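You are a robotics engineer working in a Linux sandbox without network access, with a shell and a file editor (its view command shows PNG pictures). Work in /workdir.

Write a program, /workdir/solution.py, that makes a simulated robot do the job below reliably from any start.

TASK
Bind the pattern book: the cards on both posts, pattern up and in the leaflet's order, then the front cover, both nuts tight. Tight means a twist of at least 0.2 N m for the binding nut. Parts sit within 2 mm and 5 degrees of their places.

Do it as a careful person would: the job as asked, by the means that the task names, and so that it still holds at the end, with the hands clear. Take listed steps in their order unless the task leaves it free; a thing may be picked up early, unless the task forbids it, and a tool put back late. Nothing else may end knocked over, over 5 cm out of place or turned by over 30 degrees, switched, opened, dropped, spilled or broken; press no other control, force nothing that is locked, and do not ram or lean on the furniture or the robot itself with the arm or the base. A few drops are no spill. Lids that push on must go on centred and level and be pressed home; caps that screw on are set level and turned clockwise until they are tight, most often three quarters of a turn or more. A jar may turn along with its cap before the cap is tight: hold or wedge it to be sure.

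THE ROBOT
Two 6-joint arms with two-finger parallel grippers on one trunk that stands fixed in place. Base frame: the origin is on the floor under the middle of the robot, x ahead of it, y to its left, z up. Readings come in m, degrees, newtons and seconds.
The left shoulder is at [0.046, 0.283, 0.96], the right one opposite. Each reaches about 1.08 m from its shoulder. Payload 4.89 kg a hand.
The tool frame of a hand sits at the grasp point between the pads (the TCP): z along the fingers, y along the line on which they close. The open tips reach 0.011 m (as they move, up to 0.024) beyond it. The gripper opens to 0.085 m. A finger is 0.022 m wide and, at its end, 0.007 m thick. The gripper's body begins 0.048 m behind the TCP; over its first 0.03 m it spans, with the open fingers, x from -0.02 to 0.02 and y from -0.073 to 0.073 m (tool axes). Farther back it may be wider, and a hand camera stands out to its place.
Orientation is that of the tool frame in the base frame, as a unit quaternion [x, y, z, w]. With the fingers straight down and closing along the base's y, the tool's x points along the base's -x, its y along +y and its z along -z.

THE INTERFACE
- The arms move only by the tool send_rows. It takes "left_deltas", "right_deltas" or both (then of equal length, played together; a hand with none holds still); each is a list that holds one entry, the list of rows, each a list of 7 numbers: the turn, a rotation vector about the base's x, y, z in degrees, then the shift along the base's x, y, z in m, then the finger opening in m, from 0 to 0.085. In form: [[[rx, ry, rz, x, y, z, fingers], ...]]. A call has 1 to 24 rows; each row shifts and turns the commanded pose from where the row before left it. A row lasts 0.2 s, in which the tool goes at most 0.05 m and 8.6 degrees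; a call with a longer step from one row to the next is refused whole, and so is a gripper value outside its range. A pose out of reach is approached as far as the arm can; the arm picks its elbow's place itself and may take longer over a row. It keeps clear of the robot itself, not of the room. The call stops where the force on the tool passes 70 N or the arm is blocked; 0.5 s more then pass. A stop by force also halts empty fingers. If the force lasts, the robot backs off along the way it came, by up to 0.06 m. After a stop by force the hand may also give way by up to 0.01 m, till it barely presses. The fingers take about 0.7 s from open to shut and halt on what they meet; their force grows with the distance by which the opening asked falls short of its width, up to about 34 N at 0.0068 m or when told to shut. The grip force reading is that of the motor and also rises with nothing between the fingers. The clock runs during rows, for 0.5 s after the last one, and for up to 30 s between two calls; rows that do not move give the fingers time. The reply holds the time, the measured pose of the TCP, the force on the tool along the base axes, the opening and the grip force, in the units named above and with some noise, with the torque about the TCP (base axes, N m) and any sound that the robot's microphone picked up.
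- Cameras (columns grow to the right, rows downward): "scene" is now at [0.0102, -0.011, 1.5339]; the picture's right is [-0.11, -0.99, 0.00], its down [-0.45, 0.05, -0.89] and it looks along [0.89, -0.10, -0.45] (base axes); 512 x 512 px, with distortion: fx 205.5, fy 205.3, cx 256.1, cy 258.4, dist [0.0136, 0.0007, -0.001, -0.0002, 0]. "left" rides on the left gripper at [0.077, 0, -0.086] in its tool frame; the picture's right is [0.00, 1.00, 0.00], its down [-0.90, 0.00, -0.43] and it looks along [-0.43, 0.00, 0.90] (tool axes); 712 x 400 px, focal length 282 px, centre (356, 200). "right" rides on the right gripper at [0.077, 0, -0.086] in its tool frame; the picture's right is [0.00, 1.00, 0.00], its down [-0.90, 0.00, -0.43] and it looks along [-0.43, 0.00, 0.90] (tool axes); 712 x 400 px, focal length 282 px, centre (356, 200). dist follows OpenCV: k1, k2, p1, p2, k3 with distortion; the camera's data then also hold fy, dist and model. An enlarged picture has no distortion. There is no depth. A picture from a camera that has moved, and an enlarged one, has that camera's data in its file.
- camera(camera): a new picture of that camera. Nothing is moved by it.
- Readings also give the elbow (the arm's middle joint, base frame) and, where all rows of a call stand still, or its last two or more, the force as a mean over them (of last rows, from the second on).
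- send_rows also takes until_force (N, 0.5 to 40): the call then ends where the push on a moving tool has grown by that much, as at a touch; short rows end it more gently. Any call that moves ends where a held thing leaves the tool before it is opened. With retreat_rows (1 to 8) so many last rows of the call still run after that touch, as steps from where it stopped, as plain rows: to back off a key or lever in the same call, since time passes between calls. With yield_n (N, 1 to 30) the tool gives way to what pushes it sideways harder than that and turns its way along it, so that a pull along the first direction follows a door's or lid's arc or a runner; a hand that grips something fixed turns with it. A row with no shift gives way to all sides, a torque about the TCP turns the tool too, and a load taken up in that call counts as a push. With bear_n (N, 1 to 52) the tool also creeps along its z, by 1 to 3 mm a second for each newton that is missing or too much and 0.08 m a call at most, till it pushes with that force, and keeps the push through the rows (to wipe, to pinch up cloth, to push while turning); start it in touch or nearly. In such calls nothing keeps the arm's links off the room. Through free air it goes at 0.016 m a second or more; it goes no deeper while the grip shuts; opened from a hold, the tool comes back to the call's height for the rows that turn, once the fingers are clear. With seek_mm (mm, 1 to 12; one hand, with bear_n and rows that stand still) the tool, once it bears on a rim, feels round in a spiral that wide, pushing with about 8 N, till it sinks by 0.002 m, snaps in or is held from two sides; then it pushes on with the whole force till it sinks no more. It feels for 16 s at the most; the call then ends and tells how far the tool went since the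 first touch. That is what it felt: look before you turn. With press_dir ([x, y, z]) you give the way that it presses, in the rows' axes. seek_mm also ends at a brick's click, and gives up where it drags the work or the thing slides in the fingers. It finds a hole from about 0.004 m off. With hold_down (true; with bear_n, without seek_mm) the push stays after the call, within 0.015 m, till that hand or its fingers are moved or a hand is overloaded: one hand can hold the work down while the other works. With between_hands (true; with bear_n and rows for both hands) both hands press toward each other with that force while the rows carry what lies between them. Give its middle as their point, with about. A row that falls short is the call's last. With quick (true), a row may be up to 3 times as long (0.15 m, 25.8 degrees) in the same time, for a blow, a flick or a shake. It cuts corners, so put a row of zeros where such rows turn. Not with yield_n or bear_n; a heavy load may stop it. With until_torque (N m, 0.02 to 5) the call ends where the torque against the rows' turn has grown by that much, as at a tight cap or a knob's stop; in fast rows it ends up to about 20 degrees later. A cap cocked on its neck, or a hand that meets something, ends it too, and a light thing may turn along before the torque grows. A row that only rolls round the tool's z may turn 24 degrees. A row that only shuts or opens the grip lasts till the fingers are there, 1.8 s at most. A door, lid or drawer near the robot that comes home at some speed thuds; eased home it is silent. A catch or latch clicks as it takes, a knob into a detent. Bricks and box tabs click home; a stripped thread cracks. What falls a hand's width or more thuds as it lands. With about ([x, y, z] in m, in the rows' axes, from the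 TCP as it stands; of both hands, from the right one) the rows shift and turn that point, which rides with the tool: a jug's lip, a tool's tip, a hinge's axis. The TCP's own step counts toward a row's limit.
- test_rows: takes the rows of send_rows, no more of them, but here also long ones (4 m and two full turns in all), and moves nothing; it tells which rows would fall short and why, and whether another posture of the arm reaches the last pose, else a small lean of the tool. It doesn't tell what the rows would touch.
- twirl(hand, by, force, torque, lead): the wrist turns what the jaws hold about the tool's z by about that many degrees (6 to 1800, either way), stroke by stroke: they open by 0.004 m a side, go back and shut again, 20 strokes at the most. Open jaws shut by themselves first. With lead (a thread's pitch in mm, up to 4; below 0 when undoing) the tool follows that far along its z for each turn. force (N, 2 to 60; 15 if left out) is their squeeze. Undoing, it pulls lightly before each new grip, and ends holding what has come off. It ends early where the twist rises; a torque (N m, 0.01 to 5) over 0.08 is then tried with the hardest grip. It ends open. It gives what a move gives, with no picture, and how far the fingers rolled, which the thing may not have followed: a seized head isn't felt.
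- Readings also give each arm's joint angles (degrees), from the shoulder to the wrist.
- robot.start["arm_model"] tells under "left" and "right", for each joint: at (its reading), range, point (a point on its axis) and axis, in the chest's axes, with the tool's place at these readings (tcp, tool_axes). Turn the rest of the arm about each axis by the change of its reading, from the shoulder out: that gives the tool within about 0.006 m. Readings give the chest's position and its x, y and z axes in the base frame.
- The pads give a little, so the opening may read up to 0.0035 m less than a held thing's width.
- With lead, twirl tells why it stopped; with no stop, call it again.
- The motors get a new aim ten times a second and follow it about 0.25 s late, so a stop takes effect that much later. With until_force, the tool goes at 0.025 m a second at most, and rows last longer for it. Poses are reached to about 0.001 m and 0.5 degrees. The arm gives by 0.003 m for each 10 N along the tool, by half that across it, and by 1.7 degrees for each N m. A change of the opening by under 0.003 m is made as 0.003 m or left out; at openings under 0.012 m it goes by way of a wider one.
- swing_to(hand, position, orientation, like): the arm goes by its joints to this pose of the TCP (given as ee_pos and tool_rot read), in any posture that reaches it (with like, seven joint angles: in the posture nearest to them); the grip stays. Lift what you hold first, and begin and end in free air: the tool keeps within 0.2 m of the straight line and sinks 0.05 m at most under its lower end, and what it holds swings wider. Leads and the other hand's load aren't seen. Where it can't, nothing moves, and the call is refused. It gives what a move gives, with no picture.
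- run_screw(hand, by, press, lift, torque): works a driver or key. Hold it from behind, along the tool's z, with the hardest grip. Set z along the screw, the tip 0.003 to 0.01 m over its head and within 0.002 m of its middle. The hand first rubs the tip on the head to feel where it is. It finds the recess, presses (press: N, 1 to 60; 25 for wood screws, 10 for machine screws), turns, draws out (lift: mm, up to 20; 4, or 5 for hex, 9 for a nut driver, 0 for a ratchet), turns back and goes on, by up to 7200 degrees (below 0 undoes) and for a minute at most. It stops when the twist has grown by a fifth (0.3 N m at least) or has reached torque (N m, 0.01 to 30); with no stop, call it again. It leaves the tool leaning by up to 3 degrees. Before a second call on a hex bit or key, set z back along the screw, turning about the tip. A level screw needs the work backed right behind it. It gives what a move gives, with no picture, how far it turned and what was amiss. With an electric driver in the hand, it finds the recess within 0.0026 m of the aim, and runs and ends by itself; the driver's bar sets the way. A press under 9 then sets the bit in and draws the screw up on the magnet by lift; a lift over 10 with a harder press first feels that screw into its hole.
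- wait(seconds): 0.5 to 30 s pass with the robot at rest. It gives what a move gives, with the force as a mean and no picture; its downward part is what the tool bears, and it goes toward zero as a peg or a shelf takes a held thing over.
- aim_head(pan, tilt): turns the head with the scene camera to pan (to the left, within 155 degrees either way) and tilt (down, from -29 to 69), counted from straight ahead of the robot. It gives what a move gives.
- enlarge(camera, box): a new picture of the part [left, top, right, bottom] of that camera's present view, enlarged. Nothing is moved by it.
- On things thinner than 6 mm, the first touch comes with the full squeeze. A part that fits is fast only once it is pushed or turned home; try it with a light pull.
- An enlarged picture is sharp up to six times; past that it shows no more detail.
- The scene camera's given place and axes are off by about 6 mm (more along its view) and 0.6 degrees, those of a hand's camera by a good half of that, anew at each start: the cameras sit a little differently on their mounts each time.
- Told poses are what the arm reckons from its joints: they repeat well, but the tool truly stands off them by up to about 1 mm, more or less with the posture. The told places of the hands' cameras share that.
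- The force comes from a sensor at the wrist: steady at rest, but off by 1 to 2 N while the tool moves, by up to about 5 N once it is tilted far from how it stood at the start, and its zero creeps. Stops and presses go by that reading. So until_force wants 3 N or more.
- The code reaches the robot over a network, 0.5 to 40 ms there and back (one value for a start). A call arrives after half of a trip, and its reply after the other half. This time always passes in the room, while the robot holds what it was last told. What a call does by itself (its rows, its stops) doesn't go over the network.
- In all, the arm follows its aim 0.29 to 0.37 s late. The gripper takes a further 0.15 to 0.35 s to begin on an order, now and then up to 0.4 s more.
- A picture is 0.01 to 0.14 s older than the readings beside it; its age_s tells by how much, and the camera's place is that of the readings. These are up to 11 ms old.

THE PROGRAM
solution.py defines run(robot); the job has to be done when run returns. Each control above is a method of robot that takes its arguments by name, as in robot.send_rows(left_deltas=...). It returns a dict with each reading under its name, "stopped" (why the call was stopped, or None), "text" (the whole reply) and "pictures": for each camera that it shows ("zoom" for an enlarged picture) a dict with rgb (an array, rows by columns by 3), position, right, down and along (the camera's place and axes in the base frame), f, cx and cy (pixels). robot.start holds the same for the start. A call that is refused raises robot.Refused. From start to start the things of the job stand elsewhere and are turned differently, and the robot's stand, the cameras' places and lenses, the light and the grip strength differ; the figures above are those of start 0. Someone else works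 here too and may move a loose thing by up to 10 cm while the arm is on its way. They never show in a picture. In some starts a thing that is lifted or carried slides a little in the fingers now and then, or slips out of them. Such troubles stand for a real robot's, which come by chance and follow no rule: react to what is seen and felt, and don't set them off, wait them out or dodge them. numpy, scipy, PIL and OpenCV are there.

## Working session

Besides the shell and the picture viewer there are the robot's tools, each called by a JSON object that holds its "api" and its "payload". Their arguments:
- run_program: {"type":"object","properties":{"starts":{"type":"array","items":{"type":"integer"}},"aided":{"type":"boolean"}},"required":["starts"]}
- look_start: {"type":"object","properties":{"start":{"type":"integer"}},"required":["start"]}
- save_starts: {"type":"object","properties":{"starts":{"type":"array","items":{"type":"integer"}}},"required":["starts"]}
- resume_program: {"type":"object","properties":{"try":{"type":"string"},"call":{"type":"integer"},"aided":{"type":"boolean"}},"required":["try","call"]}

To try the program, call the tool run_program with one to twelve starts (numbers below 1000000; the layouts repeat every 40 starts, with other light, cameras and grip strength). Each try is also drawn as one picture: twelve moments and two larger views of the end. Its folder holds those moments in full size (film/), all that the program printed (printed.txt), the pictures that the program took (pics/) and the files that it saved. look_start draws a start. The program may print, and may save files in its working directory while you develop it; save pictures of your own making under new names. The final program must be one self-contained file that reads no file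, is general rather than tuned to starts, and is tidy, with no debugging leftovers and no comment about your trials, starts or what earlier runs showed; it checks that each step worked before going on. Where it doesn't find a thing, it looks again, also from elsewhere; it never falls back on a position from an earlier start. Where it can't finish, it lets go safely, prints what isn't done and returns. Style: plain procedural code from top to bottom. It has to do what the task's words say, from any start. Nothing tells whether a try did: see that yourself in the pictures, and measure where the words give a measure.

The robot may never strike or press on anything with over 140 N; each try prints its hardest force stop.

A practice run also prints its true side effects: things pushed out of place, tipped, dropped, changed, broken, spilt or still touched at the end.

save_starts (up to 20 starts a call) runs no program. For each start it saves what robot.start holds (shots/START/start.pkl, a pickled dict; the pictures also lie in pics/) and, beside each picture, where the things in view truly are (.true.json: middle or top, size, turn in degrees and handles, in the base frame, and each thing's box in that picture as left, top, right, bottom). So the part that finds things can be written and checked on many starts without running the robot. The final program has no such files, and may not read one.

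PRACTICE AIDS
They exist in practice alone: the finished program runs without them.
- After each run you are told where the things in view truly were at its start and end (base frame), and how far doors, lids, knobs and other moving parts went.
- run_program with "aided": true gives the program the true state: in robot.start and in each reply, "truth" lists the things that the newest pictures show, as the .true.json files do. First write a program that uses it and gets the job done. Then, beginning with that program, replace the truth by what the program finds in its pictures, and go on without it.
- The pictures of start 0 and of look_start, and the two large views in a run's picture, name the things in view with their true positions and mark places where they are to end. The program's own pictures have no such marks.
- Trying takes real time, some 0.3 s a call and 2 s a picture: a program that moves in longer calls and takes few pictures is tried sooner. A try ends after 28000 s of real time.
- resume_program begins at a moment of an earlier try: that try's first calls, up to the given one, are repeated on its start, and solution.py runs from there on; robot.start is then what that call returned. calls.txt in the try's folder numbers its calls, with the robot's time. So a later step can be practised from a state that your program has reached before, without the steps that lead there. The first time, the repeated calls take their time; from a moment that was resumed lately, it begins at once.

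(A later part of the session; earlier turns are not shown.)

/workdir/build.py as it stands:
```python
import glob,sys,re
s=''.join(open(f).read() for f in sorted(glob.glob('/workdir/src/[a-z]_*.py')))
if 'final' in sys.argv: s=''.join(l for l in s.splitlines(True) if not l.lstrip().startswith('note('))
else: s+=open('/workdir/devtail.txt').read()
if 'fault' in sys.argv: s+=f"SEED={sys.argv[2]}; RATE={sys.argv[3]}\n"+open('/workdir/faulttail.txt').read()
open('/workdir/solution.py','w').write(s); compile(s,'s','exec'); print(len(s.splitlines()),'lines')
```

```bash
cd /workdir && cat src/d_find.py src/e_move.py
```

```text
# ---------------------------------------------------------------- finding the things

def bright_quads(view):
    """Corners of bright four-sided patches, clockwise from the top left one."""
    smooth = cv2.GaussianBlur(view["rgb"], (0, 0), 0.7)
    for channel, level in itertools.product((1, 2), range(50, 250, 8)):
        bright = (smooth[..., channel] > level).astype(np.uint8)
        for outline in cv2.findContours(bright, cv2.RETR_LIST, cv2.CHAIN_APPROX_SIMPLE)[0]:
            area = cv2.contourArea(outline)
            if area > 0.003 * bright.size:
                hull = cv2.convexHull(outline)
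                corners = cv2.approxPolyDP(hull, 0.02 * cv2.arcLength(hull, True), True)[:, 0]
                if len(corners) == 4 and 0.85 < area / cv2.contourArea(corners) < 1.1:
                    first = np.argmin(corners.sum(axis=1))
                    yield np.roll(corners, -first, axis=0).astype(np.float32)


def find_board(view):
    """The pose of the kit's board, x along it, or None."""
    eye, found = view["pose"][:3, 3], []
    for corners in bright_quads(view):
        rays = rays_of(view, corners)
        if rays[:, 2].max() < -0.2:
            below = rays / -rays[:, 2:]
            sides = np.linalg.norm(np.roll(below, -1, axis=0) - below, axis=1)
            drop = BOARD_LENGTH / sides[::2].mean()
            misfit = np.abs(sides * drop - np.tile([BOARD_LENGTH, BOARD_WIDTH], 2)).max()
            along = below[1] + below[2] - below[0] - below[3]
            if misfit < 0.03 and 0.4 < eye[2] - drop < 1.1:
                found.append([*(eye + drop * below.mean(axis=0)), np.arctan2(along[1], along[0])])
    if not found:
        return None
    *middle, yaw = np.median(found, axis=0)
    return level_pose(middle, np.degrees(yaw))


def colour_misfits(rgb, names, paleness=1.0):
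    hue, saturation, value = cv2.cvtColor(np.float32([[rgb]]), cv2.COLOR_RGB2HSV)[0, 0]
    hues, saturations, values = np.array([COLOURS[name] for name in names]).T
    tint = paleness * saturation * np.exp(1j * np.radians(hue - hues)) - saturations
    return np.hypot(np.abs(tint) / 0.12, np.log((value + 1e-3) / values) / 0.55)


def read_leaflet(view):
    """The cards' order, from the card that each of the steps 2 to 8 shows on top, or None."""
    readings = []
    for corners in bright_quads(view):
        flat = np.float32([[0, 0], [400, 0], [400, 300], [0, 300]])
        sheet = cv2.warpPerspective(view["rgb"], cv2.getPerspectiveTransform(corners, flat),
                                    (400, 300))
        white = np.percentile(sheet, 70, axis=(0, 1)) + 1
        misfits = []
        for step in range(1, 1 + len(CARDS)):
            x, y = 55 + 97 * (step % 4), 68 + 87 * (step // 4)
            card = np.median(sheet[y - 6:y + 6, x - 25:x + 25], axis=(0, 1))
            misfits.append(colour_misfits(card / white, CARDS, paleness=1.3))
        steps, cards = linear_sum_assignment(misfits)
        readings.append((np.array(misfits)[steps, cards].max(), [CARDS[i] for i in cards]))
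    misfit, order = min(readings, default=(np.inf, None))
    note("leaflet", round(misfit, 2), sorted(round(float(m), 1) for m, o in readings if o != order)[:2])
    return order if misfit < 3 else None


def name_of(view, pose):
    """Which card lies at a pose, by its colour beside that of the board, or None."""
    rgb, free, _ = plan_view(view, pose, 0.085, 0.048, 0.002)
    face, around = np.zeros_like(free), free.copy()
    face[12:-12, 12:-12], around[6:-6, 6:-6] = free[12:-12, 12:-12], 0
    if face.sum() < 400 or around.sum() < 200:
        return None
    light = (np.percentile(rgb[around > 0], 60, axis=0) + 1) / BOARD_RGB
    misfits = colour_misfits(np.median(rgb[face > 0], axis=0) / light, COLOURS)
    name = list(COLOURS)[np.argmin(misfits)]
    note('   name', name, list(COLOURS)[np.argsort(misfits)[1]], np.sort(misfits)[:2].round(1))
    if name == COVER:
        cloth, label = np.median(rgb[12:-12, 12:-12, 1]), np.percentile(rgb[22:-22, 30:-30, 1], 65)
        note('   label', round(label / cloth, 2))
        name = COVER if label > 2.1 * cloth else BACK
    return name if misfits.min() < 2 and name != "board" else None


def pattern_of(view, pose):
    """The fine drawing on a card's face, free of light and shade."""
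    rgb, free, _ = plan_view(view, pose, 0.062, 0.025, 0.001)
    gray = np.log(rgb.sum(axis=2, dtype=np.float32) + 20)
    detail = cv2.GaussianBlur(gray, (0, 0), 1.3) - cv2.GaussianBlur(gray, (0, 0), 4)
    return np.tanh(detail / 0.1) * cv2.erode(free, np.ones((9, 9), np.uint8))


def face_of(view, pose):
    """What a card is known by from now on: its pattern, and marks in its frame."""
    places, looks = marks_in(view, pose, CARD_LENGTH / 2, CARD_WIDTH / 2)
    return {"pattern": pattern_of(view, pose)[2:-2, 2:-2], "looks": looks,
            "places": carried(np.linalg.inv(pose), places) * [1, 1, 0]}


def fit_card(view, pose, shift, turn):
    """A card's pose near a guess, or None if its outline and its holes don't show there."""
    outline = outline_wire(eye_in(pose, view), CARD_THICKNESS)
    pose = fit_wire(view, pose, outline, shift, turn, rounds=10)
    pose = fit_wire(view, pose, np.vstack([outline, holes_wire()]), np.minimum(shift, 0.001),
                    np.minimum(turn, 1), rounds=10)
    sides, holes = edge_support(view, pose, outline), edge_support(view, pose, holes_wire())
    note("   card", pose[:3, 3].round(4), round(yaw_of(pose), 1), round(tilt_of(pose), 1), sides.round(2), holes.round(2))
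    return pose if sides > 0.7 and holes > 0.3 and sides + holes > 1.25 else None


def likeness(view, face, pose):
    return cv2.matchTemplate(pattern_of(view, pose), face["pattern"], cv2.TM_CCORR_NORMED).max()


def fit_known_card(view, face, pose, shift, turn):
    """The pose of the card with this face near a guess, or None."""
    pose = fit_card(view, pose, shift, turn)
    note("like", pose is not None and round(likeness(view, face, pose), 2))
    return pose if pose is not None and likeness(view, face, pose) > 0.5 else None


def poses_by_marks(view, face, spot):
    """The pose, if any, in which a face's marks show round a spot, however high or tilted."""
    places, looks = marks_in(view, make_pose(spot), 0.25, 0.25)
    pairs = np.array(paired_marks(face["looks"], looks, 0.85))
    if len(pairs) < 8:
        return []
    points, pixels = face["places"][pairs[:, 0]], project(view, places[pairs[:, 1]])
    agree = cv2.findHomography(points[:, :2] * 1000, pixels, cv2.RANSAC, 2.0)[1].ravel() > 0
    note("match", len(face["places"]), len(pairs), agree.sum())
    if len(np.unique(pairs[agree, 1])) < 7:
        return []
    solved, turn, shift = cv2.solvePnP(points[agree], pixels[agree], view["lens"], None,
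                                       flags=cv2.SOLVEPNP_IPPE)
    if not solved or not np.isfinite([turn, shift]).all():
        return []
    return [view["pose"] @ make_pose(shift.ravel(), np.degrees(turn.ravel()))]


def both_ways(poses):
    return [pose @ level_pose(0, yaw) for pose in poses for yaw in (0, 180)]


def best_fit(view, cards):
    """Of some poses for a card, or Nones, the one that suits the picture best, or None."""
    def support(card):
        wires = outline_wire(eye_in(card, view), CARD_THICKNESS), holes_wire()
        return sum(edge_support(view, card, wire) for wire in wires) - tilt_of(card) / 200

    return max((card for card in cards if card is not None), key=support, default=None)


def find_known_card(view, face, spot):
    """The pose of the card with this face round a spot, or None."""
    outlines = sorted(both_ways(card_outlines(view, spot, 0.25, 0.002)),
                      key=lambda pose: -likeness(view, face, pose))
    level = [fit_known_card(view, face, pose, (0.002, 0.002, 0.003), (1, 1, 2))
             for pose in outlines[:3]]
    tilted = [fit_known_card(view, face, pose, (0.003, 0.003, 0.005), (5, 4, 2))
              for pose in outlines[:1] + poses_by_marks(view, face, spot)]
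    return best_fit(view, level + tilted)


def find_cards(view, spot, radius, names):
    """The poses of those cards with these names that lie round a spot, by name."""
    cards = {}
    for pose in card_outlines(view, spot, radius, 0.002):
        name = name_of(view, pose)
        for height, tilt in ((0.0005, 0.5), (0.004, 3)):
            if name in names and name not in cards:
                card = best_fit(view, [fit_card(view, guess, (0.002, 0.002, height), (tilt, tilt, 2))
                                       for guess in both_ways([pose])])
                if card is not None:
                    cards[name] = card
    return cards


def fit_nut(view, pose, shift, turn=(0, 0, 0)):
    """A nut's pose near a guess, or None if its rim and its bore don't show there."""
    pose = fit_wire(view, pose, nut_wire(eye_in(pose, view)), shift, turn, rounds=18)
    rim = edge_support(view, pose, arc_wire(0, NUT_FACE_RADIUS, 40))
    bore = edge_support(view, pose, arc_wire(0, BORE_RADIUS, 40))
    note("   nut", pose[:3, 3].round(4), round(tilt_of(pose), 1), rim.round(2), bore.round(2))
    return pose if rim > 0.35 and rim + bore > 1.15 else None


def find_nuts(view, spot, radius):
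    """The poses of the nuts round a spot, whose tops are about as high as it."""
    fits = [fit_nut(view, pose, (0.003, 0.003, 0.001))
            for pose in nut_outlines(view, spot, radius, 0.0015)]
    return [pose for pose in fits if pose is not None]


def fit_book(view, book, level, feet):
    """The back cover's pose near a guess, by its bare posts and the stack on it, or None."""
    eye = eye_in(book, view)
    posts, top = posts_wire(eye, feet, level), outline_wire(eye - level * UP, 0)
    top[:, 2], top[:, 6] = level, 0.2
    book = fit_wire(view, book, np.vstack([posts, top]), (0.0015, 0.0015, 0.001), (0, 0, 0.7))
    note("   book", book[:3, 3].round(4), round(yaw_of(book), 2), edge_support(view, book, posts).round(2))
    return book if edge_support(view, book, posts) > 0.45 else None


# ---------------------------------------------------------------- moving the arms
# The rig is a dict of all that is known: the robot, its last reading, the things' poses.

def tool_pose(position, heading, lean=0, roll=0):
    """Fingers down; at heading 0 the camera faces ahead. A lean brings the wrist its way."""
    return level_pose(position, heading) @ np.diag([-1, 1, -1, 1]) @ make_pose(0, (roll, -lean, 0))


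def heading_of(tool):
    return np.degrees(np.arctan2(-tool[0, 1], tool[1, 1]))


def grip_pose(gap, depth, heading, lean, along=0):
    """The tool in a thing's frame, when the finger tips' lowest corner is so deep in it."""
    tips = (along, 0, FINGER_WIDTH / 2 * np.sin(np.radians(abs(lean))) - depth)
    return tool_pose(tips, heading, lean) @ make_pose((0, 0, -tip_reach(gap)))


def lowest_tip(tool, gap):
    corners = itertools.product((-FINGER_WIDTH / 2, FINGER_WIDTH / 2), (-gap / 2, gap / 2),
                                [tip_reach(gap)])
    return carried(tool, list(corners))[:, 2].min()


def shoulder_of(hand):
    return np.array([0.06, 0.42 * SIDE[hand], 0.96])


def reach_margin(hand, tool):
    """How much farther the arm could stretch at a pose; below 0 it doesn't get there."""
    wrist = tool[:3, 3] - 0.242 * tool[:3, 2] - shoulder_of(hand)
    swing = np.arctan2(wrist[1], wrist[0]) + SIDE[hand] * np.arcsin(0.134 / np.hypot(*wrist[:2]))
    if not abs(heading_of(tool) - np.degrees(swing)) < 165:
        return -1
    ahead = np.array([np.cos(swing), np.sin(swing), 0])
    link = np.cross(tool[:3, 2], np.cross(UP, ahead))
    joint = wrist - 0.1 * link * np.sign(link @ ahead) / np.linalg.norm(link)
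    return 0.817 - np.hypot(joint @ ahead, joint[2])


def tool_of(rig):
    hand, reading = rig["hand"], rig["reading"]
    turn = Rotation.from_quat(reading[hand + "_tool_rot"]).as_rotvec(degrees=True)
    return make_pose(reading[hand + "_ee_pos"], turn)


def sensed(rig, what):
    return rig["reading"][f"{rig['hand']}_{what}"]


def rows_along(poses, gap):
    return [[*turn_between(a, b), *(b - a)[:3, 3], gap] for a, b in zip(poses, poses[1:])]


def still_row(gap):
    return [0, 0, 0, 0, 0, 0, gap]


def send(rig, rows, **options):
    """Plays rows on the working hand; tells whether they were stopped."""
    for first in range(0, len(rows), 24):
        part = np.array(rows[first:first + 24], float).tolist()
        rig["gap"] = part[-1][6]
        rig["reading"] = rig["robot"].send_rows(**{rig["hand"] + "_deltas": [part]}, **options)
        if rig["reading"]["stopped"]:
            return True
    return False


def path_between(start, end, pace):
    """Poses along a straight line; the heading never goes round behind, where the wrist ends."""
    headings = heading_of(start), heading_of(end)
    leans = [level_pose(0, -heading) @ pose for heading, pose in zip(headings, (start, end))]
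    lean = turn_between(*leans)
    turn = abs(headings[1] - headings[0]) + np.linalg.norm(lean)
    path = []
    for share in np.linspace(0, 1, 2 + int(max(distance(start, end) / pace, turn / 8))):
        pose = level_pose(0, np.interp(share, (0, 1), headings)) @ make_pose(0, share * lean)
        pose = pose @ leans[0]
        pose[:3, 3] = (1 - share) * start[:3, 3] + share * end[:3, 3]
        path.append(pose)
    return path


def move(rig, goal, gap=None, pace=0.045):
    gap = rig["gap"] if gap is None else gap
    rows = rows_along(path_between(tool_of(rig), goal, pace), gap)
    if send(rig, rows + [still_row(gap)]):
        raise Unfinished(f"the {rig['hand']} arm was stopped: {rig['reading']['stopped']}")


def settle(rig, goal, within=0.0005):
    """Takes out what is left of the way to a pose."""
    for _ in range(4):
        miss = (goal - tool_of(rig))[:3, 3]
        if np.abs(miss * [1, 1, 0.5]).max() < within:
            return
        move(rig, shifted(tool_of(rig), 0.6 * miss))
    if distance(goal, tool_of(rig)) > 0.002:
        raise Unfinished(f"the {rig['hand']} arm doesn't get to its place")


def lower(rig, depth, force, pace=0.003):
    """Goes straight down; tells whether a touch ended it."""
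    count = 1 + int(abs(depth) / pace)
    return send(rig, [[0, 0, 0, 0, 0, -depth / count, rig["gap"]]] * count, until_force=force)


def rise(rig, height):
    """Goes straight up till the finger tips are at a height."""
    way = height - lowest_tip(tool_of(rig), sensed(rig, "finger_gap"))
    if way > 0.001:
        move(rig, raised(tool_of(rig), way), pace=0.02)


def set_gap(rig, gap):
    send(rig, [still_row(gap)])


def park(rig):
    move(rig, tool_pose((0.5, 0.45 * SIDE[rig["hand"]], 1.0), 0), WIDE_OPEN)


def use_hand(rig, hand):
    if hand != rig["hand"]:
        park(rig)
        rig["hand"], rig["gap"] = hand, WIDE_OPEN


def clear_height(rig):
    """Above the posts, with room for a thing that hangs low in the fingers."""
    return rig["height"] + POST_HEIGHT + 0.012


def holds(rig):
    return sensed(rig, "finger_gap") > rig["gap"] + 0.0015


def pick_up(rig, tool, opening, width, height):
    """Takes a thing so wide and high above the finger tips, and lifts it clear of the posts."""
    above = raised(tool, height + 0.011)
    move(rig, raised(above, max(0, clear_height(rig) - lowest_tip(above, opening))), opening)
    move(rig, above, pace=0.02)
    settle(rig, above, 0.0008)
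    if lower(rig, (tool_of(rig) - tool)[2, 3], 4):
        tool = raised(tool_of(rig), tip_reach(width) - tip_reach(opening) + 0.0005)
        move(rig, tool)
        settle(rig, tool)
    set_gap(rig, width - SQUEEZE)
    rig["taken"] = tool_of(rig)
    note("gripped", sensed(rig, "finger_gap"), sensed(rig, "grip_force"), sensed(rig, "wrist_force"))
    if not -0.002 < sensed(rig, "finger_gap") - width < 0.002 + height / 10:
        rig["taken"] = None
        raise Unfinished("the fingers didn't close on the thing")
    rise(rig, clear_height(rig))


def check_hold(rig):
    if not holds(rig):
        raise Unfinished("the thing slipped out of the fingers")


def release(rig):
    """Opens no wider than the fingers came down, and rises."""
    rig["taken"] = None
    set_gap(rig, min(gap for gap in (NUT_OPENING, CARD_OPENING, WIDE_OPEN) if gap >= rig["gap"]))
    rise(rig, clear_height(rig))


def lay_down(rig, tool):
    """Puts the held thing down where the tool has about this pose, feeling for the support."""
    rise(rig, clear_height(rig))
    move(rig, raised(tool, clear_height(rig) - lowest_tip(tool, rig["gap"])))
    move(rig, raised(tool, 0.025), pace=0.02)
    lower(rig, 0.028, 3, pace=0.002)
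    release(rig)


def let_go(rig):
    """After a mishap: lays back what is held, and takes the hand clear."""
    for _ in range(3):
        try:
            if rig["taken"] is not None and holds(rig):
                tool, rig["taken"] = rig["taken"], None
                lay_down(rig, tool)
            else:
                release(rig)
            return
        except Unfinished as mishap:
            print(mishap)
```

```bash
cd /workdir && cat src/f_look.py
```

```text
# ---------------------------------------------------------------- looking

def camera_on_tool(rig):
    """The working hand's camera as the robot tells it: its view, and its pose on the tool."""
    view = make_view(rig["robot"].start["pictures"][rig["hand"]])
    return view, np.linalg.inv(tool_of({**rig, "reading": rig["robot"].start})) @ view["told"]


def look(rig, points=None):
    """A picture by the working hand's camera, enlarged round some points if they are given."""
    hand, tool, mount = rig["hand"], tool_of(rig), rig["mounts"].get(rig["hand"])
    if points is None:
        view = make_view(rig["robot"].camera(camera=hand)["pictures"][hand])
    else:
        whole, camera = camera_on_tool(rig)
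        pixels = project({**whole, "pose": tool @ camera @ mount}, points)
        size = np.array(whole["rgb"].shape[1::-1])
        half = size / 2 * np.clip((np.ptp(pixels, axis=0) / size).max(), 0.25, 1)
        middle = np.clip((pixels.min(axis=0) + pixels.max(axis=0)) / 2, half, size - half)
        box = np.round(np.r_[middle - half, middle + half]).astype(int).tolist()
        view = make_view(rig["robot"].enlarge(camera=hand, box=box)["pictures"]["zoom"])
    if mount is not None:
        view["pose"] = view["told"] @ mount
    hide_gripper(view, tool, sensed(rig, "finger_gap"), 0.005 if mount is None else 0.001)
    return view


def space_round(pose, half_x, half_y, height=0):
    return carried(pose, list(itertools.product((-half_x, half_x), (-half_y, half_y), (0, height))))


def aim_at(rig, spot, tool, span):
    """Brings the camera within a span of a spot, with the tool turned as given."""
    camera = camera_on_tool(rig)[1][:3, 3]
    tool = shifted(tool, spot - carried(tool, camera + span * np.array([-0.26, 0, 0.966])))
    tool = raised(tool, max(0, clear_height(rig) + 0.01 - lowest_tip(tool, WIDE_OPEN)))
    for _ in range(60):
        if reach_margin(rig["hand"], tool) < 0.008:
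            tool = shifted(tool, 0.006 * (shoulder_of(rig["hand"]) - tool[:3, 3]) * [1, 1, 0])
    move(rig, tool, WIDE_OPEN)


def views_around(rig, near):
    """Pictures from above, each with its spot: first near a place, then of the whole bench."""
    places = list(itertools.product((0, -0.27, 0.27), (-0.04, 0.08, -0.16, -0.28), [0]))
    spots = sorted(carried(rig["board"], places), key=lambda spot: np.linalg.norm(spot - near))
    for spot, turn in [(near, 0), (near, 90)] + [(spot, t) for t in (0, 90) for spot in spots]:
        spot = np.array([*spot[:2], rig["height"]])
        use_hand(rig, max(SIDE, key=lambda hand: SIDE[hand] * spot[1] + 0.2 * (hand == rig["hand"])))
        aim_at(rig, spot, tool_pose(0, -SIDE[rig["hand"]] * turn), 0.27)
        yield look(rig), spot


def look_at_bench(rig):
    """Finds the kit's board with the head's camera, and reads the leaflet."""
    robot, board, order = rig["robot"], None, None
    lens = robot.start["pictures"]["scene"]
    for pan, width in ((0, 0.85), (0, 0.6), (15, 0.7), (-15, 0.7), (35, 0.85), (-35, 0.85)):
        robot.aim_head(pan=pan, tilt=40)
        half = width * lens["f"]
        box = [lens["cx"] - half, lens["cy"] - half, lens["cx"] + half, lens["cy"] + half]
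        view = make_view(robot.enlarge(camera="scene", box=box)["pictures"]["zoom"])
        board = find_board(view) if board is None else board
        order = order or read_leaflet(view)
        if order and board is not None:
            rig["board"], rig["height"] = board, board[2, 3] + RAIL_HEIGHT + CARD_THICKNESS
            return order
    raise Unfinished("the leaflet can't be read" if order is None else "the kit isn't found")


def remember_cards(rig, view, cards):
    """Keeps poses, and the faces of level cards; another card at the same place is forgotten."""
    for name, card in cards.items():
        rig["cards"] = {other: pose for other, pose in rig["cards"].items()
                        if distance(pose, card) > 0.01}
        rig["cards"][name] = card
        if name not in rig["faces"] or tilt_of(card) < 3:
            rig["faces"][name] = face_of(view, card)


def survey(rig):
    """Looks at the working hand's half of the kit from five sides: for its camera's true
    seat, the height of the cards and their places."""
    side = SIDE[rig["hand"]]
    sights = [(0.22, 90, 25, 0, 0.24), (0.20, 0, 15, 0, 0.20), (0.12, 0, 0, 25, 0.22),
              (0.27, 0, 0, 0, 0.28), (0.17, -90, 0, 0, 0.17)]
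    views = []
    for farther in (0.01, 0.04, -0.01):
        for out, turn, lean, roll, span in sights:
            spot = carried(rig["board"], (-side * out, 0, 0))
            spot[2] = rig["height"]
            aim_at(rig, spot, tool_pose(0, -side * turn, lean, side * roll), span + farther)
            views.append(look(rig))
        spot = np.array([*carried(rig["board"], (-side * 0.2, 0, 0))[:2], rig["height"]])
        fit = fit_camera_mount(views, spot)
        if fit is not None:
            rig["mounts"][rig["hand"]], rig["height"] = fit
            note("height", round(fit[1], 4))
            views[-2]["pose"], spot[2] = views[-2]["told"] @ fit[0], fit[1]
            remember_cards(rig, views[-2], find_cards(views[-2], spot, 0.3, CARDS + [COVER]))
            return
    raise Unfinished(f"the {rig['hand']} camera's pictures don't fit together")


def search_card(rig, name, near):
    for view, spot in views_around(rig, near):
        card = find_known_card(view, rig["faces"][name], spot) if name in rig["cards"] else None
        cards = find_cards(view, spot, 0.25, [name]) if card is None else {name: card}
        if cards:
            remember_cards(rig, view, cards)
            note("TRUE found", cards[name])
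            return
    raise Unfinished(f"the {name} isn't found")


def search_book(rig):
    """Finds the back cover, and makes sure of it by its posts."""
    for view, spot in views_around(rig, rig["board"][:3, 3]):
        for back in find_cards(view, spot, 0.15, [BACK]).values():
            rig["book"] = levelled(back)
            rig["book"][2, 3] = rig["height"] + COVER_THICKNESS - CARD_THICKNESS
            view = look_at_book(rig, tool_pose(0, -SIDE[rig["hand"]] * 90))
            if locate_book(rig, view, 0, HOLES):
                rig["board"][:2, 3] = rig["book"][:2, 3]
                return
    raise Unfinished("the back cover with the posts isn't found")


def look_at_book(rig, tool):
    aim_at(rig, rig["book"][:3, 3] + 0.02 * UP, tool, 0.17)
    return look(rig, space_round(rig["book"], 0.085, 0.048, POST_HEIGHT))


def locate_book(rig, view, level, feet):
    book = fit_book(view, rig["book"], level, feet)
    if book is not None:
        rig["book"] = book
    return book is not None
```

```bash
cd /workdir && cat src/g_job.py; cat lg.sh ed.py
```

```text
# ---------------------------------------------------------------- the cards

def grip_site(card, along, share):
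    """The frame in which a card is gripped: so far along it, with a share of its tilt, and as
    low as its lower edge. Also tells how steeply the card lies across that frame."""
    point = card @ make_pose((along, 0, 0))
    level = level_pose(0, yaw_of(card))
    site = make_pose(point[:3, 3], share * turn_between(level, card)) @ level
    slope = abs(site[:3, 2] @ card[:3, 1])
    return site @ make_pose((0, 0, share * CARD_DEPTH / 3 - slope * CARD_WIDTH / 2)), slope


def room_beside_jig(rig, points):
    local = np.abs(carried(np.linalg.inv(rig["book"]), points))[..., :2]
    return (local - [JIG_LENGTH / 2, JIG_WIDTH / 2]).max(axis=-1).min()


def clear_of_posts(rig, tool):
    """Whether the opened fingers, at a pose, stay off the posts."""
    along, across, _ = np.abs(carried(np.linalg.inv(tool) @ rig["book"], HOLES + POST_HEIGHT * UP)).T
    return not any((along < 0.025) & (across > CARD_WIDTH / 2 - 0.004) & (across < 0.075))


def plan_carry(rig, start, goal):
    """The hand and the grip, as upright as can be, that take a card to a goal, or None."""
    plans = []
    for hand, heading, lean, along in itertools.product(
            SIDE, (0, 180), range(-10, 26, 5), (0, -0.01, 0.01, -0.02, 0.02)):
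        grip = grip_pose(CARD_WIDTH, CARD_DEPTH, heading, lean, along)
        tools = [start @ grip, goal @ grip]
        tools += [raised(tool, clear_height(rig) - lowest_tip(tool, CARD_WIDTH)) for tool in tools]
        margin = min(reach_margin(hand, tool) for tool in tools)
        inward = SIDE[hand] * heading_of(tools[1]) > 0
        if margin > 0.006 and clear_of_posts(rig, tools[0]):
            cost = abs(lean) + 400 * abs(along) + 40 * inward + 20 * (lean < 0) - margin
            plans.append((cost, hand, grip))
    return min(plans, key=lambda plan: plan[0])[1:] if plans else None


def lies_plainly(rig, card):
    """Whether a card lies level and beside the book, not on it."""
    return tilt_of(card) < 6 and room_beside_jig(rig, card[:3, 3]) > 0.03


def plan_route(rig, card, seat, misses):
    """Hand, grip, grip site and goal of a card's next move.

    The goal is its seat, or free rails if it has to change hands or lies awkwardly; after
    each miss such a card is gripped in another way, first at the end away from the book."""
    plain = lies_plainly(rig, card) and misses < 2
    along, share = (0, 0) if plain else OTHER_GRIPS[max(0, misses - 1) % len(OTHER_GRIPS)]
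    along *= 1 if (card - seat)[:3, 3] @ card[:3, 0] > 0 else -1
    for goal in ([seat] if plain else []) + rig["free rails"]:
        plan = plan_carry(rig, grip_site(card, along, share)[0], grip_site(goal, along, 0)[0])
        if plan and (goal is seat or not plain or plan_carry(rig, goal, seat)):
            return *plan, (along, share), goal
    raise Unfinished("the card lies out of reach")


def take_card(rig, name, grip, way):
    """Looks at a card from close by and picks it up; tells whether the plan still suited it."""
    expected, face = rig["cards"][name], rig["faces"][name]
    aim_at(rig, expected[:3, 3], levelled(expected) @ grip, 0.18)
    view = look(rig)
    card = fit_known_card(view, face, expected, (0.002, 0.002, 0.0015), (2, 2, 1))
    if card is None:
        card = find_known_card(view, face, np.array([*expected[:2, 3], rig["height"]]))
    if card is None:
        search_card(rig, name, expected[:3, 3])
        return False
    note("TRUE", name, card, "height", round(rig["height"], 4))
    remember_cards(rig, view, {name: card})
    if abs(card[2, 3] - rig["height"]) < 0.003 and tilt_of(card) < 4:
        card = level_pose([*card[:2, 3], rig["height"]], yaw_of(card))
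    site, slope = grip_site(card, *way)
    if (lies_plainly(rig, card) != lies_plainly(rig, expected)
            or not clear_of_posts(rig, site @ grip)
            or reach_margin(rig["hand"], raised(site @ grip, 0.04)) < 0.002):
        return False
    width = CARD_WIDTH * np.sqrt(1 - slope ** 2) + CARD_THICKNESS * slope
    pick_up(rig, site @ grip, CARD_OPENING, width, CARD_DEPTH + slope * CARD_WIDTH)
    return True


def upright_over(rig, place, held, planned):
    """The tool's pose that brings a held thing to a place, as level as the reach allows."""
    slip = turn_between(held, planned) * [1, 1, 0]
    for share in np.linspace(0, 1, 5):
        tool = place @ make_pose(0, share * slip) @ held
        if reach_margin(rig["hand"], tool) > 0.003:
            break
    return tool


def thread_card(rig, seat, thickness, grip):
    """Brings the held card over the posts, lines its holes up with them and lowers it."""
    tips = rig["book"][2, 3] + POST_HEIGHT
    tool = seat @ grip
    move(rig, raised(tool, clear_height(rig) - lowest_tip(tool, CARD_WIDTH)))
    for nudge in NUDGES:
        check_hold(rig)
        guess = tool_of(rig) @ np.linalg.inv(grip)
        view = look(rig, space_round(guess, 0.075, 0.035))
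        card = fit_card(view, guess, (0.002, 0.0007, 0.003), (2, 3, 1))
        if card is None:
            card = fit_card(view, guess, (0.006, 0.001, 0.006), (5, 8, 2))
        if card is None:
            raise Unfinished("the card doesn't show in the fingers")
        held = np.linalg.inv(card) @ tool_of(rig)
        note("TRUE held", card, "slid", ((held - grip)[:3, 3] * 1000).round(1), turn_between(held, grip).round(1))
        over = raised(seat @ make_pose(nudge), tips + thickness + 0.004 - seat[2, 3])
        tool = upright_over(rig, over, held, grip)
        card = tool @ np.linalg.inv(held)
        tool = raised(tool, card[2, 3] - carried(card, HOLES)[:, 2].min())
        move(rig, raised(tool, max(0, (tool_of(rig) - tool)[2, 3])))
        move(rig, tool, pace=0.01)
        settle(rig, tool)
        check_hold(rig)
        note("TRUE aligned", seat)
        lowest = min(lowest_tip(tool_of(rig), CARD_WIDTH),
                     carried(tool_of(rig) @ np.linalg.inv(held), HOLES)[:, 2].min() - thickness)
        start = tool_of(rig)
        touched = lower(rig, lowest - (seat[2, 3] - thickness + 0.002), 6)
        note("lowered", touched, round((start - tool_of(rig))[2, 3], 4), sensed(rig, "wrist_force"))
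        if not touched or (start - tool_of(rig))[2, 3] > 0.009:
            release(rig)
            return
        rise(rig, clear_height(rig))
    raise Unfinished("the card doesn't go onto the posts")


def card_on_posts(rig, view, name, seat):
    """The card's pose if it lies on the stack or hangs above it on the posts, or None."""
    hinge = make_pose(HOLES.mean(axis=0))
    for lift in np.arange(0, rig["book"][2, 3] + POST_HEIGHT - seat[2, 3], 0.006):
        sag = min(18, np.degrees(lift / (HOLES[0, 1] + CARD_WIDTH / 2)))
        guess = seat @ hinge @ make_pose(lift * UP, (sag, 0, 0)) @ np.linalg.inv(hinge)
        card = fit_known_card(view, rig["faces"][name], guess, (0.001, 0.001, 0.003),
                              (2 + sag / 4, 2, 1))
        if card is not None and np.linalg.norm(carried(np.linalg.inv(seat) @ card, HOLES)[:, :2]
                                               - HOLES[:, :2], axis=1).max() < 0.005:
            return card
    return None


def press_home(rig, seat, grip):
    """Pushes a card that hangs on the posts down, with shut fingers between its holes."""
    tool = seat @ grip
    tool = shifted(tool, carried(seat, HOLES.mean(axis=0)) - carried(tool, (0, 0, tip_reach(0))))
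    move(rig, raised(tool, clear_height(rig) - lowest_tip(tool, 0)), 0)
    lower(rig, clear_height(rig) - seat[2, 3] + 0.001, 5)
    rise(rig, clear_height(rig))


def bind_card(rig, name, level):
    """Puts a card on the stack, which is so high by now, and sees that it lies on it."""
    thickness = thickness_of(name)
    if name not in rig["cards"]:
        search_card(rig, name, rig["book"][:3, 3])
    rig["free rails"].insert(0, levelled(rig["cards"][name]))
    brought, misses = False, 0
    for _ in range(24):
        try:
            seat = raised(rig["book"], level + thickness)
            hand, grip, way, goal = plan_route(rig, rig["cards"][name], seat, misses)
            note("plan", name, hand, "seat" if goal is seat else "rails", way, grip[:3, 3].round(3), round(180 - tilt_of(grip)))
            use_hand(rig, hand)
            if goal is not seat:
                if take_card(rig, name, grip, way):
                    lay_down(rig, grip_site(goal, way[0], 0)[0] @ grip)
                    rig["cards"][name], misses = goal, 0
                continue
            view = look_at_book(rig, seat @ grip)
            card = card_on_posts(rig, view, name, seat) if brought else None
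            if card is not None:
                note("TRUE", name, card, "seated", ((card - seat)[:3, 3] * 1000).round(1))
                if distance(card, seat) < 0.004 and tilt_of(card) < 4:
                    del rig["cards"][name]
                    return
                press_home(rig, seat, grip)
                continue
            locate_book(rig, view, level, HOLES)
            if take_card(rig, name, grip, way):
                brought, misses = True, 0
                thread_card(rig, raised(rig["book"], level + thickness), thickness, grip)
        except Unfinished as mishap:
            print(f"{name}: {mishap}")
            misses += 1
            let_go(rig)
    raise Unfinished(f"the {name} doesn't get onto the posts")


# ---------------------------------------------------------------- the nuts

def nut_grip(heading, lean):
    return grip_pose(NUT_WIDTH, NUT_DEPTH, heading, lean)


def loose_nut_height(rig):
    return rig["height"] - CARD_THICKNESS - RAIL_HEIGHT + NUT_HEIGHT


def plan_strokes(rig, seat):
    """Hand, lean, middle heading and half stroke that turn a nut in the fewest strokes."""
    plans = []
    for hand, lean, half in itertools.product(SIDE, range(0, 26, 5), range(40, 97, 8)):
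        outward = seat[:3, 3] - shoulder_of(hand)
        heading = np.degrees(np.arctan2(outward[1], outward[0]))
        tools = [raised(seat, 0.006) @ nut_grip(heading + turn, lean) for turn in (-half, 0, half)]
        tools.append(raised(seat, 0.025) @ nut_grip(heading, lean))
        margin = min(reach_margin(hand, tool) for tool in tools)
        if margin > 0.005:
            plans.append((4 * lean - half - margin, hand, lean, heading, half))
    if not plans:
        raise Unfinished("a post is out of reach")
    return min(plans)[1:]


def search_nuts(rig, near):
    """The loose nuts in the first picture that shows any, on the board or on the book."""
    book = rig["book"]
    for view, spot in views_around(rig, near):
        for foot in rig["bound posts"]:
            hide_box(view, book @ make_pose(foot), (-0.014, 0.014), (-0.014, 0.014),
                     (STACK_HEIGHT, POST_HEIGHT))
        on_book = find_nuts(view, book[:3, 3] + (STACK_HEIGHT + NUT_HEIGHT) * UP, 0.09)
        nuts = [nut for nut in on_book if room_beside_jig(rig, nut[:3, 3]) < -0.01]
        hide_box(view, book, (-JIG_LENGTH / 2, JIG_LENGTH / 2), (-JIG_WIDTH / 2, JIG_WIDTH / 2),
                 (-0.01, STACK_HEIGHT))
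        nuts = find_nuts(view, np.array([*spot[:2], loose_nut_height(rig)]), 0.2) or nuts
        if nuts:
            return sorted(nuts, key=lambda nut: np.linalg.norm(nut[:3, 3] - near))
    raise Unfinished("no loose nut is found")


def room_for_fingers(rig, tool, others):
    """How far the opened fingers stay from the jig and from other nuts."""
    corners = space_round(tool, 0.013, NUT_OPENING / 2 + 0.01)
    apart = [np.linalg.norm((corners - other[:3, 3])[:, :2], axis=1).min() for other in others]
    return min(room_beside_jig(rig, corners), min(apart, default=1) - 0.018)


def take_nut(rig, near, heading, lean):
    """Picks up a loose nut, with the fingers turned to where there is room for them."""
    hand = rig["hand"]
    nut, *others = search_nuts(rig, near)
    use_hand(rig, hand)
    grips = [nut_grip(heading + turn, lean) for turn in sorted(range(-90, 91, 15), key=abs)]
    grips = [grip for grip in grips if reach_margin(hand, raised(nut @ grip, 0.06)) > 0.004]
    if not grips:
        raise Unfinished("the nut lies out of reach")
    grip = max(grips, key=lambda grip: min(0.005, room_for_fingers(rig, nut @ grip, others)))
    aim_at(rig, nut[:3, 3], nut @ grip, 0.15)
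    nut = fit_nut(look(rig, space_round(nut, 0.025, 0.025)), nut, (0.002, 0.002, 0.003))
    if nut is None:
        raise Unfinished("the nut isn't where it was seen")
    note("TRUE", "binding", nut)
    if abs(nut[2, 3] - loose_nut_height(rig)) < 0.003:
        nut[2, 3] = loose_nut_height(rig)
    pick_up(rig, nut @ grip, NUT_OPENING, NUT_WIDTH, NUT_DEPTH)


def start_nut(rig, seat, heading, lean, half):
    """Sets the held nut on its post and gives it its first turn."""
    grip = nut_grip(heading, lean)
    tips = rig["book"][2, 3] + POST_HEIGHT
    over = raised(seat, tips + NUT_HEIGHT + 0.003 - seat[2, 3])
    move(rig, raised(over @ grip, 0.007))
    for nudge in NUDGES:
        check_hold(rig)
        guess = tool_of(rig) @ np.linalg.inv(grip)
        view = look(rig, space_round(guess, 0.02, 0.02, -NUT_HEIGHT))
        askew = level_pose(0, heading)
        nut = fit_nut(view, guess @ askew, (0.0015, 0.0005, 0.002), (0.5, 3, 0))
        if nut is None:
            raise Unfinished("the nut doesn't show in the fingers")
        held = askew @ np.linalg.inv(nut) @ tool_of(rig)
        note("TRUE held", nut, "slid", ((held - grip)[:3, 3] * 1000).round(1), turn_between(held, grip).round(1))
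        tool = upright_over(rig, shifted(over, rig["book"][:3, :3] @ nudge), held, grip)
        move(rig, tool, pace=0.005)
        settle(rig, tool)
        note("TRUE aligned", seat)
        lower(rig, 0.017, 3, pace=0.001)
        nut = tool_of(rig) @ np.linalg.inv(held)
        note("lowered", round(over[2, 3] - nut[2, 3], 4), sensed(rig, "wrist_force"))
        if over[2, 3] - nut[2, 3] > 0.008:
            turns = [nut @ level_pose(0, -turn) @ held for turn in np.arange(0, half + 1, 8)]
            send(rig, rows_along(turns, rig["gap"]), until_torque=0.15)
            release(rig)
            return
        rise(rig, clear_height(rig))
    raise Unfinished("the nut doesn't go onto its post")


def turn_nut(rig, nut, heading, lean, by):
    """Turns the gripped nut clockwise, bearing on it lightly.

    Returns whether a rising twist ended it, and how far the fingers went."""
    start = heading_of(tool_of(rig))
    path = [raised(nut, -PITCH * turn / 360 - 0.0006 * (turn > 0)) @ nut_grip(heading - turn, lean)
            for turn in np.arange(0, by + 1, 8)]
    stopped = send(rig, rows_along(path, rig["gap"]), until_torque=0.12)
    return stopped, start - heading_of(tool_of(rig))


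def grip_again(rig, nut, heading, lean):
    """Opens, and takes the fingers back round the nut to a heading."""
    start = heading_of(tool_of(rig))
    turns = np.linspace(start, heading, 2 + int(abs(heading - start) / 20))
    path = [tool_of(rig)] + [nut @ nut_grip(turn, lean) for turn in turns[1:]]
    set_gap(rig, NUT_OPENING)
    if send(rig, rows_along(path, NUT_OPENING) + [still_row(NUT_OPENING)], quick=True):
        raise Unfinished("the fingers were stopped on their way round the nut")
    settle(rig, path[-1], 0.0008)


def run_down(rig, nut, seat, heading, lean, half):
    """Turns a nut stroke by stroke till it meets the cover; the hand stays at it."""
    tool = nut @ nut_grip(heading, lean)
    move(rig, raised(tool, 0.02), NUT_OPENING)
    settle(rig, raised(tool, 0.02), 0.0008)
    if lower(rig, 0.02, 4):
        raise Unfinished("the fingers don't get round the nut")
    for _ in range(int(10 * 360 / (2 * half))):
        grip_again(rig, nut, heading + half, lean)
        set_gap(rig, NUT_WIDTH - SQUEEZE)
        check_hold(rig)
        stopped, turned = turn_nut(rig, nut, heading + half, lean, 2 * half)
        nut = raised(nut, max(-PITCH * turned / 360, (seat - nut)[2, 3]))
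        note("stroke", stopped, round(turned), round(nut[2, 3], 4), sensed(rig, "finger_gap"), sensed(rig, "wrist_force"), sensed(rig, "moment"))
        if stopped and (nut - seat)[2, 3] < 0.0025:
            return nut
    raise Unfinished("the nut doesn't come down on the cover")


def tighten(rig, nut, heading, lean):
    """Twists a seated nut on in small steps with the hardest grip, reading the twist at rest.

    A weak grip gets its greatest twist only where the pads lie flat on the knurl."""
    twists = [0, 0]
    for _ in range(3):
        grip_again(rig, nut, heading + 36, lean)
        zero = sensed(rig, "moment")[2]
        send(rig, [still_row(0)] * 3)
        check_hold(rig)
        path = [nut @ nut_grip(heading + turn, lean) for turn in np.arange(36, -37, -2.5)]
        for row in rows_along(path, 0):
            send(rig, [row])
            twists = sorted(twists + [sensed(rig, "moment")[2] - zero])
            note("   tw", round(sensed(rig, "moment")[2] - zero, 2))
            if twists[-2] > FULL_TWIST or twists[-1] > 1.5 * FULL_TWIST:
                break
        note("tight", np.round(twists[-4:], 2), len(twists) - 2, sensed(rig, "grip_force"), sensed(rig, "wrist_force"))
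        if twists[-2] > LEAST_TWIST or twists[-1] > FULL_TWIST:
            set_gap(rig, NUT_OPENING)
            rise(rig, clear_height(rig))
            return
    raise Unfinished("the nut doesn't get tight")


def bind_nut(rig, foot):
    """Screws a nut onto the post with this foot, and sees that it sits on the cover."""
    tight = False
    for _ in range(9):
        try:
            seat = make_pose(carried(rig["book"], foot) + (STACK_HEIGHT + NUT_HEIGHT) * UP)
            hand, lean, heading, half = plan_strokes(rig, seat)
            note("plan nut", hand, lean, round(heading), half)
            use_hand(rig, hand)
            view = look_at_book(rig, seat @ nut_grip(heading, lean))
            close = look(rig, space_round(seat, 0.022, 0.022, 0.008))
            nut = fit_nut(close, raised(seat, 0.003), (0.0012, 0.0012, 0.003))
            if nut is None:
                locate_book(rig, view, STACK_HEIGHT, HOLES[len(rig["bound posts"]):])
                seat = make_pose(carried(rig["book"], foot) + (STACK_HEIGHT + NUT_HEIGHT) * UP)
                take_nut(rig, seat[:3, 3] - [0.1, 0, 0], heading, lean)
                start_nut(rig, seat, heading, lean, half)
                continue
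            note("TRUE", "binding", nut, "over seat", ((nut - seat)[:3, 3] * 1000).round(1))
            if tight and (nut - seat)[2, 3] < 0.0025:
                rig["bound posts"].append(foot)
                return
            nut = run_down(rig, nut, seat, heading, lean, half)
            tighten(rig, nut, heading, lean)
            tight = True
        except Unfinished as mishap:
            print(f"nut: {mishap}")
            let_go(rig)
    raise Unfinished("a nut doesn't get tight on its post")


# ---------------------------------------------------------------- the job

def run(robot):
    rig = {"robot": robot, "reading": robot.start, "hand": "left", "gap": WIDE_OPEN, "taken": None,
           "height": 0, "mounts": {}, "cards": {}, "faces": {}, "free rails": [],
           "bound posts": []}
    to_do = [*CARDS, COVER, "first nut", "second nut"]
    try:
        use_hand(rig, "right")
        park(rig)
        order = look_at_bench(rig)
        for hand in SIDE:
            use_hand(rig, hand)
            survey(rig)
        search_book(rig)
        for name in 2 * (order + [COVER]):
            if name not in rig["cards"]:
                search_card(rig, name, rig["book"][:3, 3])
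        for count, name in enumerate(order + [COVER]):
            bind_card(rig, name, count * CARD_THICKNESS)
            to_do.remove(name)
        for foot in HOLES:
            bind_nut(rig, foot)
            to_do.pop(0)
    except (Unfinished, robot.Refused) as mishap:
        print(f"Giving up: {mishap}. Not done: {', '.join(to_do)}.")
        let_go(rig)
    try:
        park(rig)
    except Unfinished as mishap:
        print(mishap)
    if not to_do:
        print("The book is bound: " + ", ".join(order) + ", front cover, both nuts tight.")
#!/bin/bash
# compact log view: lg.sh run [from_time]
awk -v t=${2:-0} '$2>=t' $1/log.txt | grep -v '   card\|   name\|   nut\|gripped' | cut -c1-170 | awk '!/stroke False/ || (n++%5==0)'
def sub(f,*pairs):
    f='/workdir/src/'+f; s=open(f).read()
    for a,b in zip(pairs[::2],pairs[1::2]):
        assert s.count(a)==1,(f,a,s.count(a)); s=s.replace(a,b)
    open(f,'w').write(s)
```

```bash
cd /workdir && python3 build.py fault 0 0.35 && ls runs | tail -5
```

```text
1397 lines
018_start67
018_start73
018_start74
018_start75
018_start76
```

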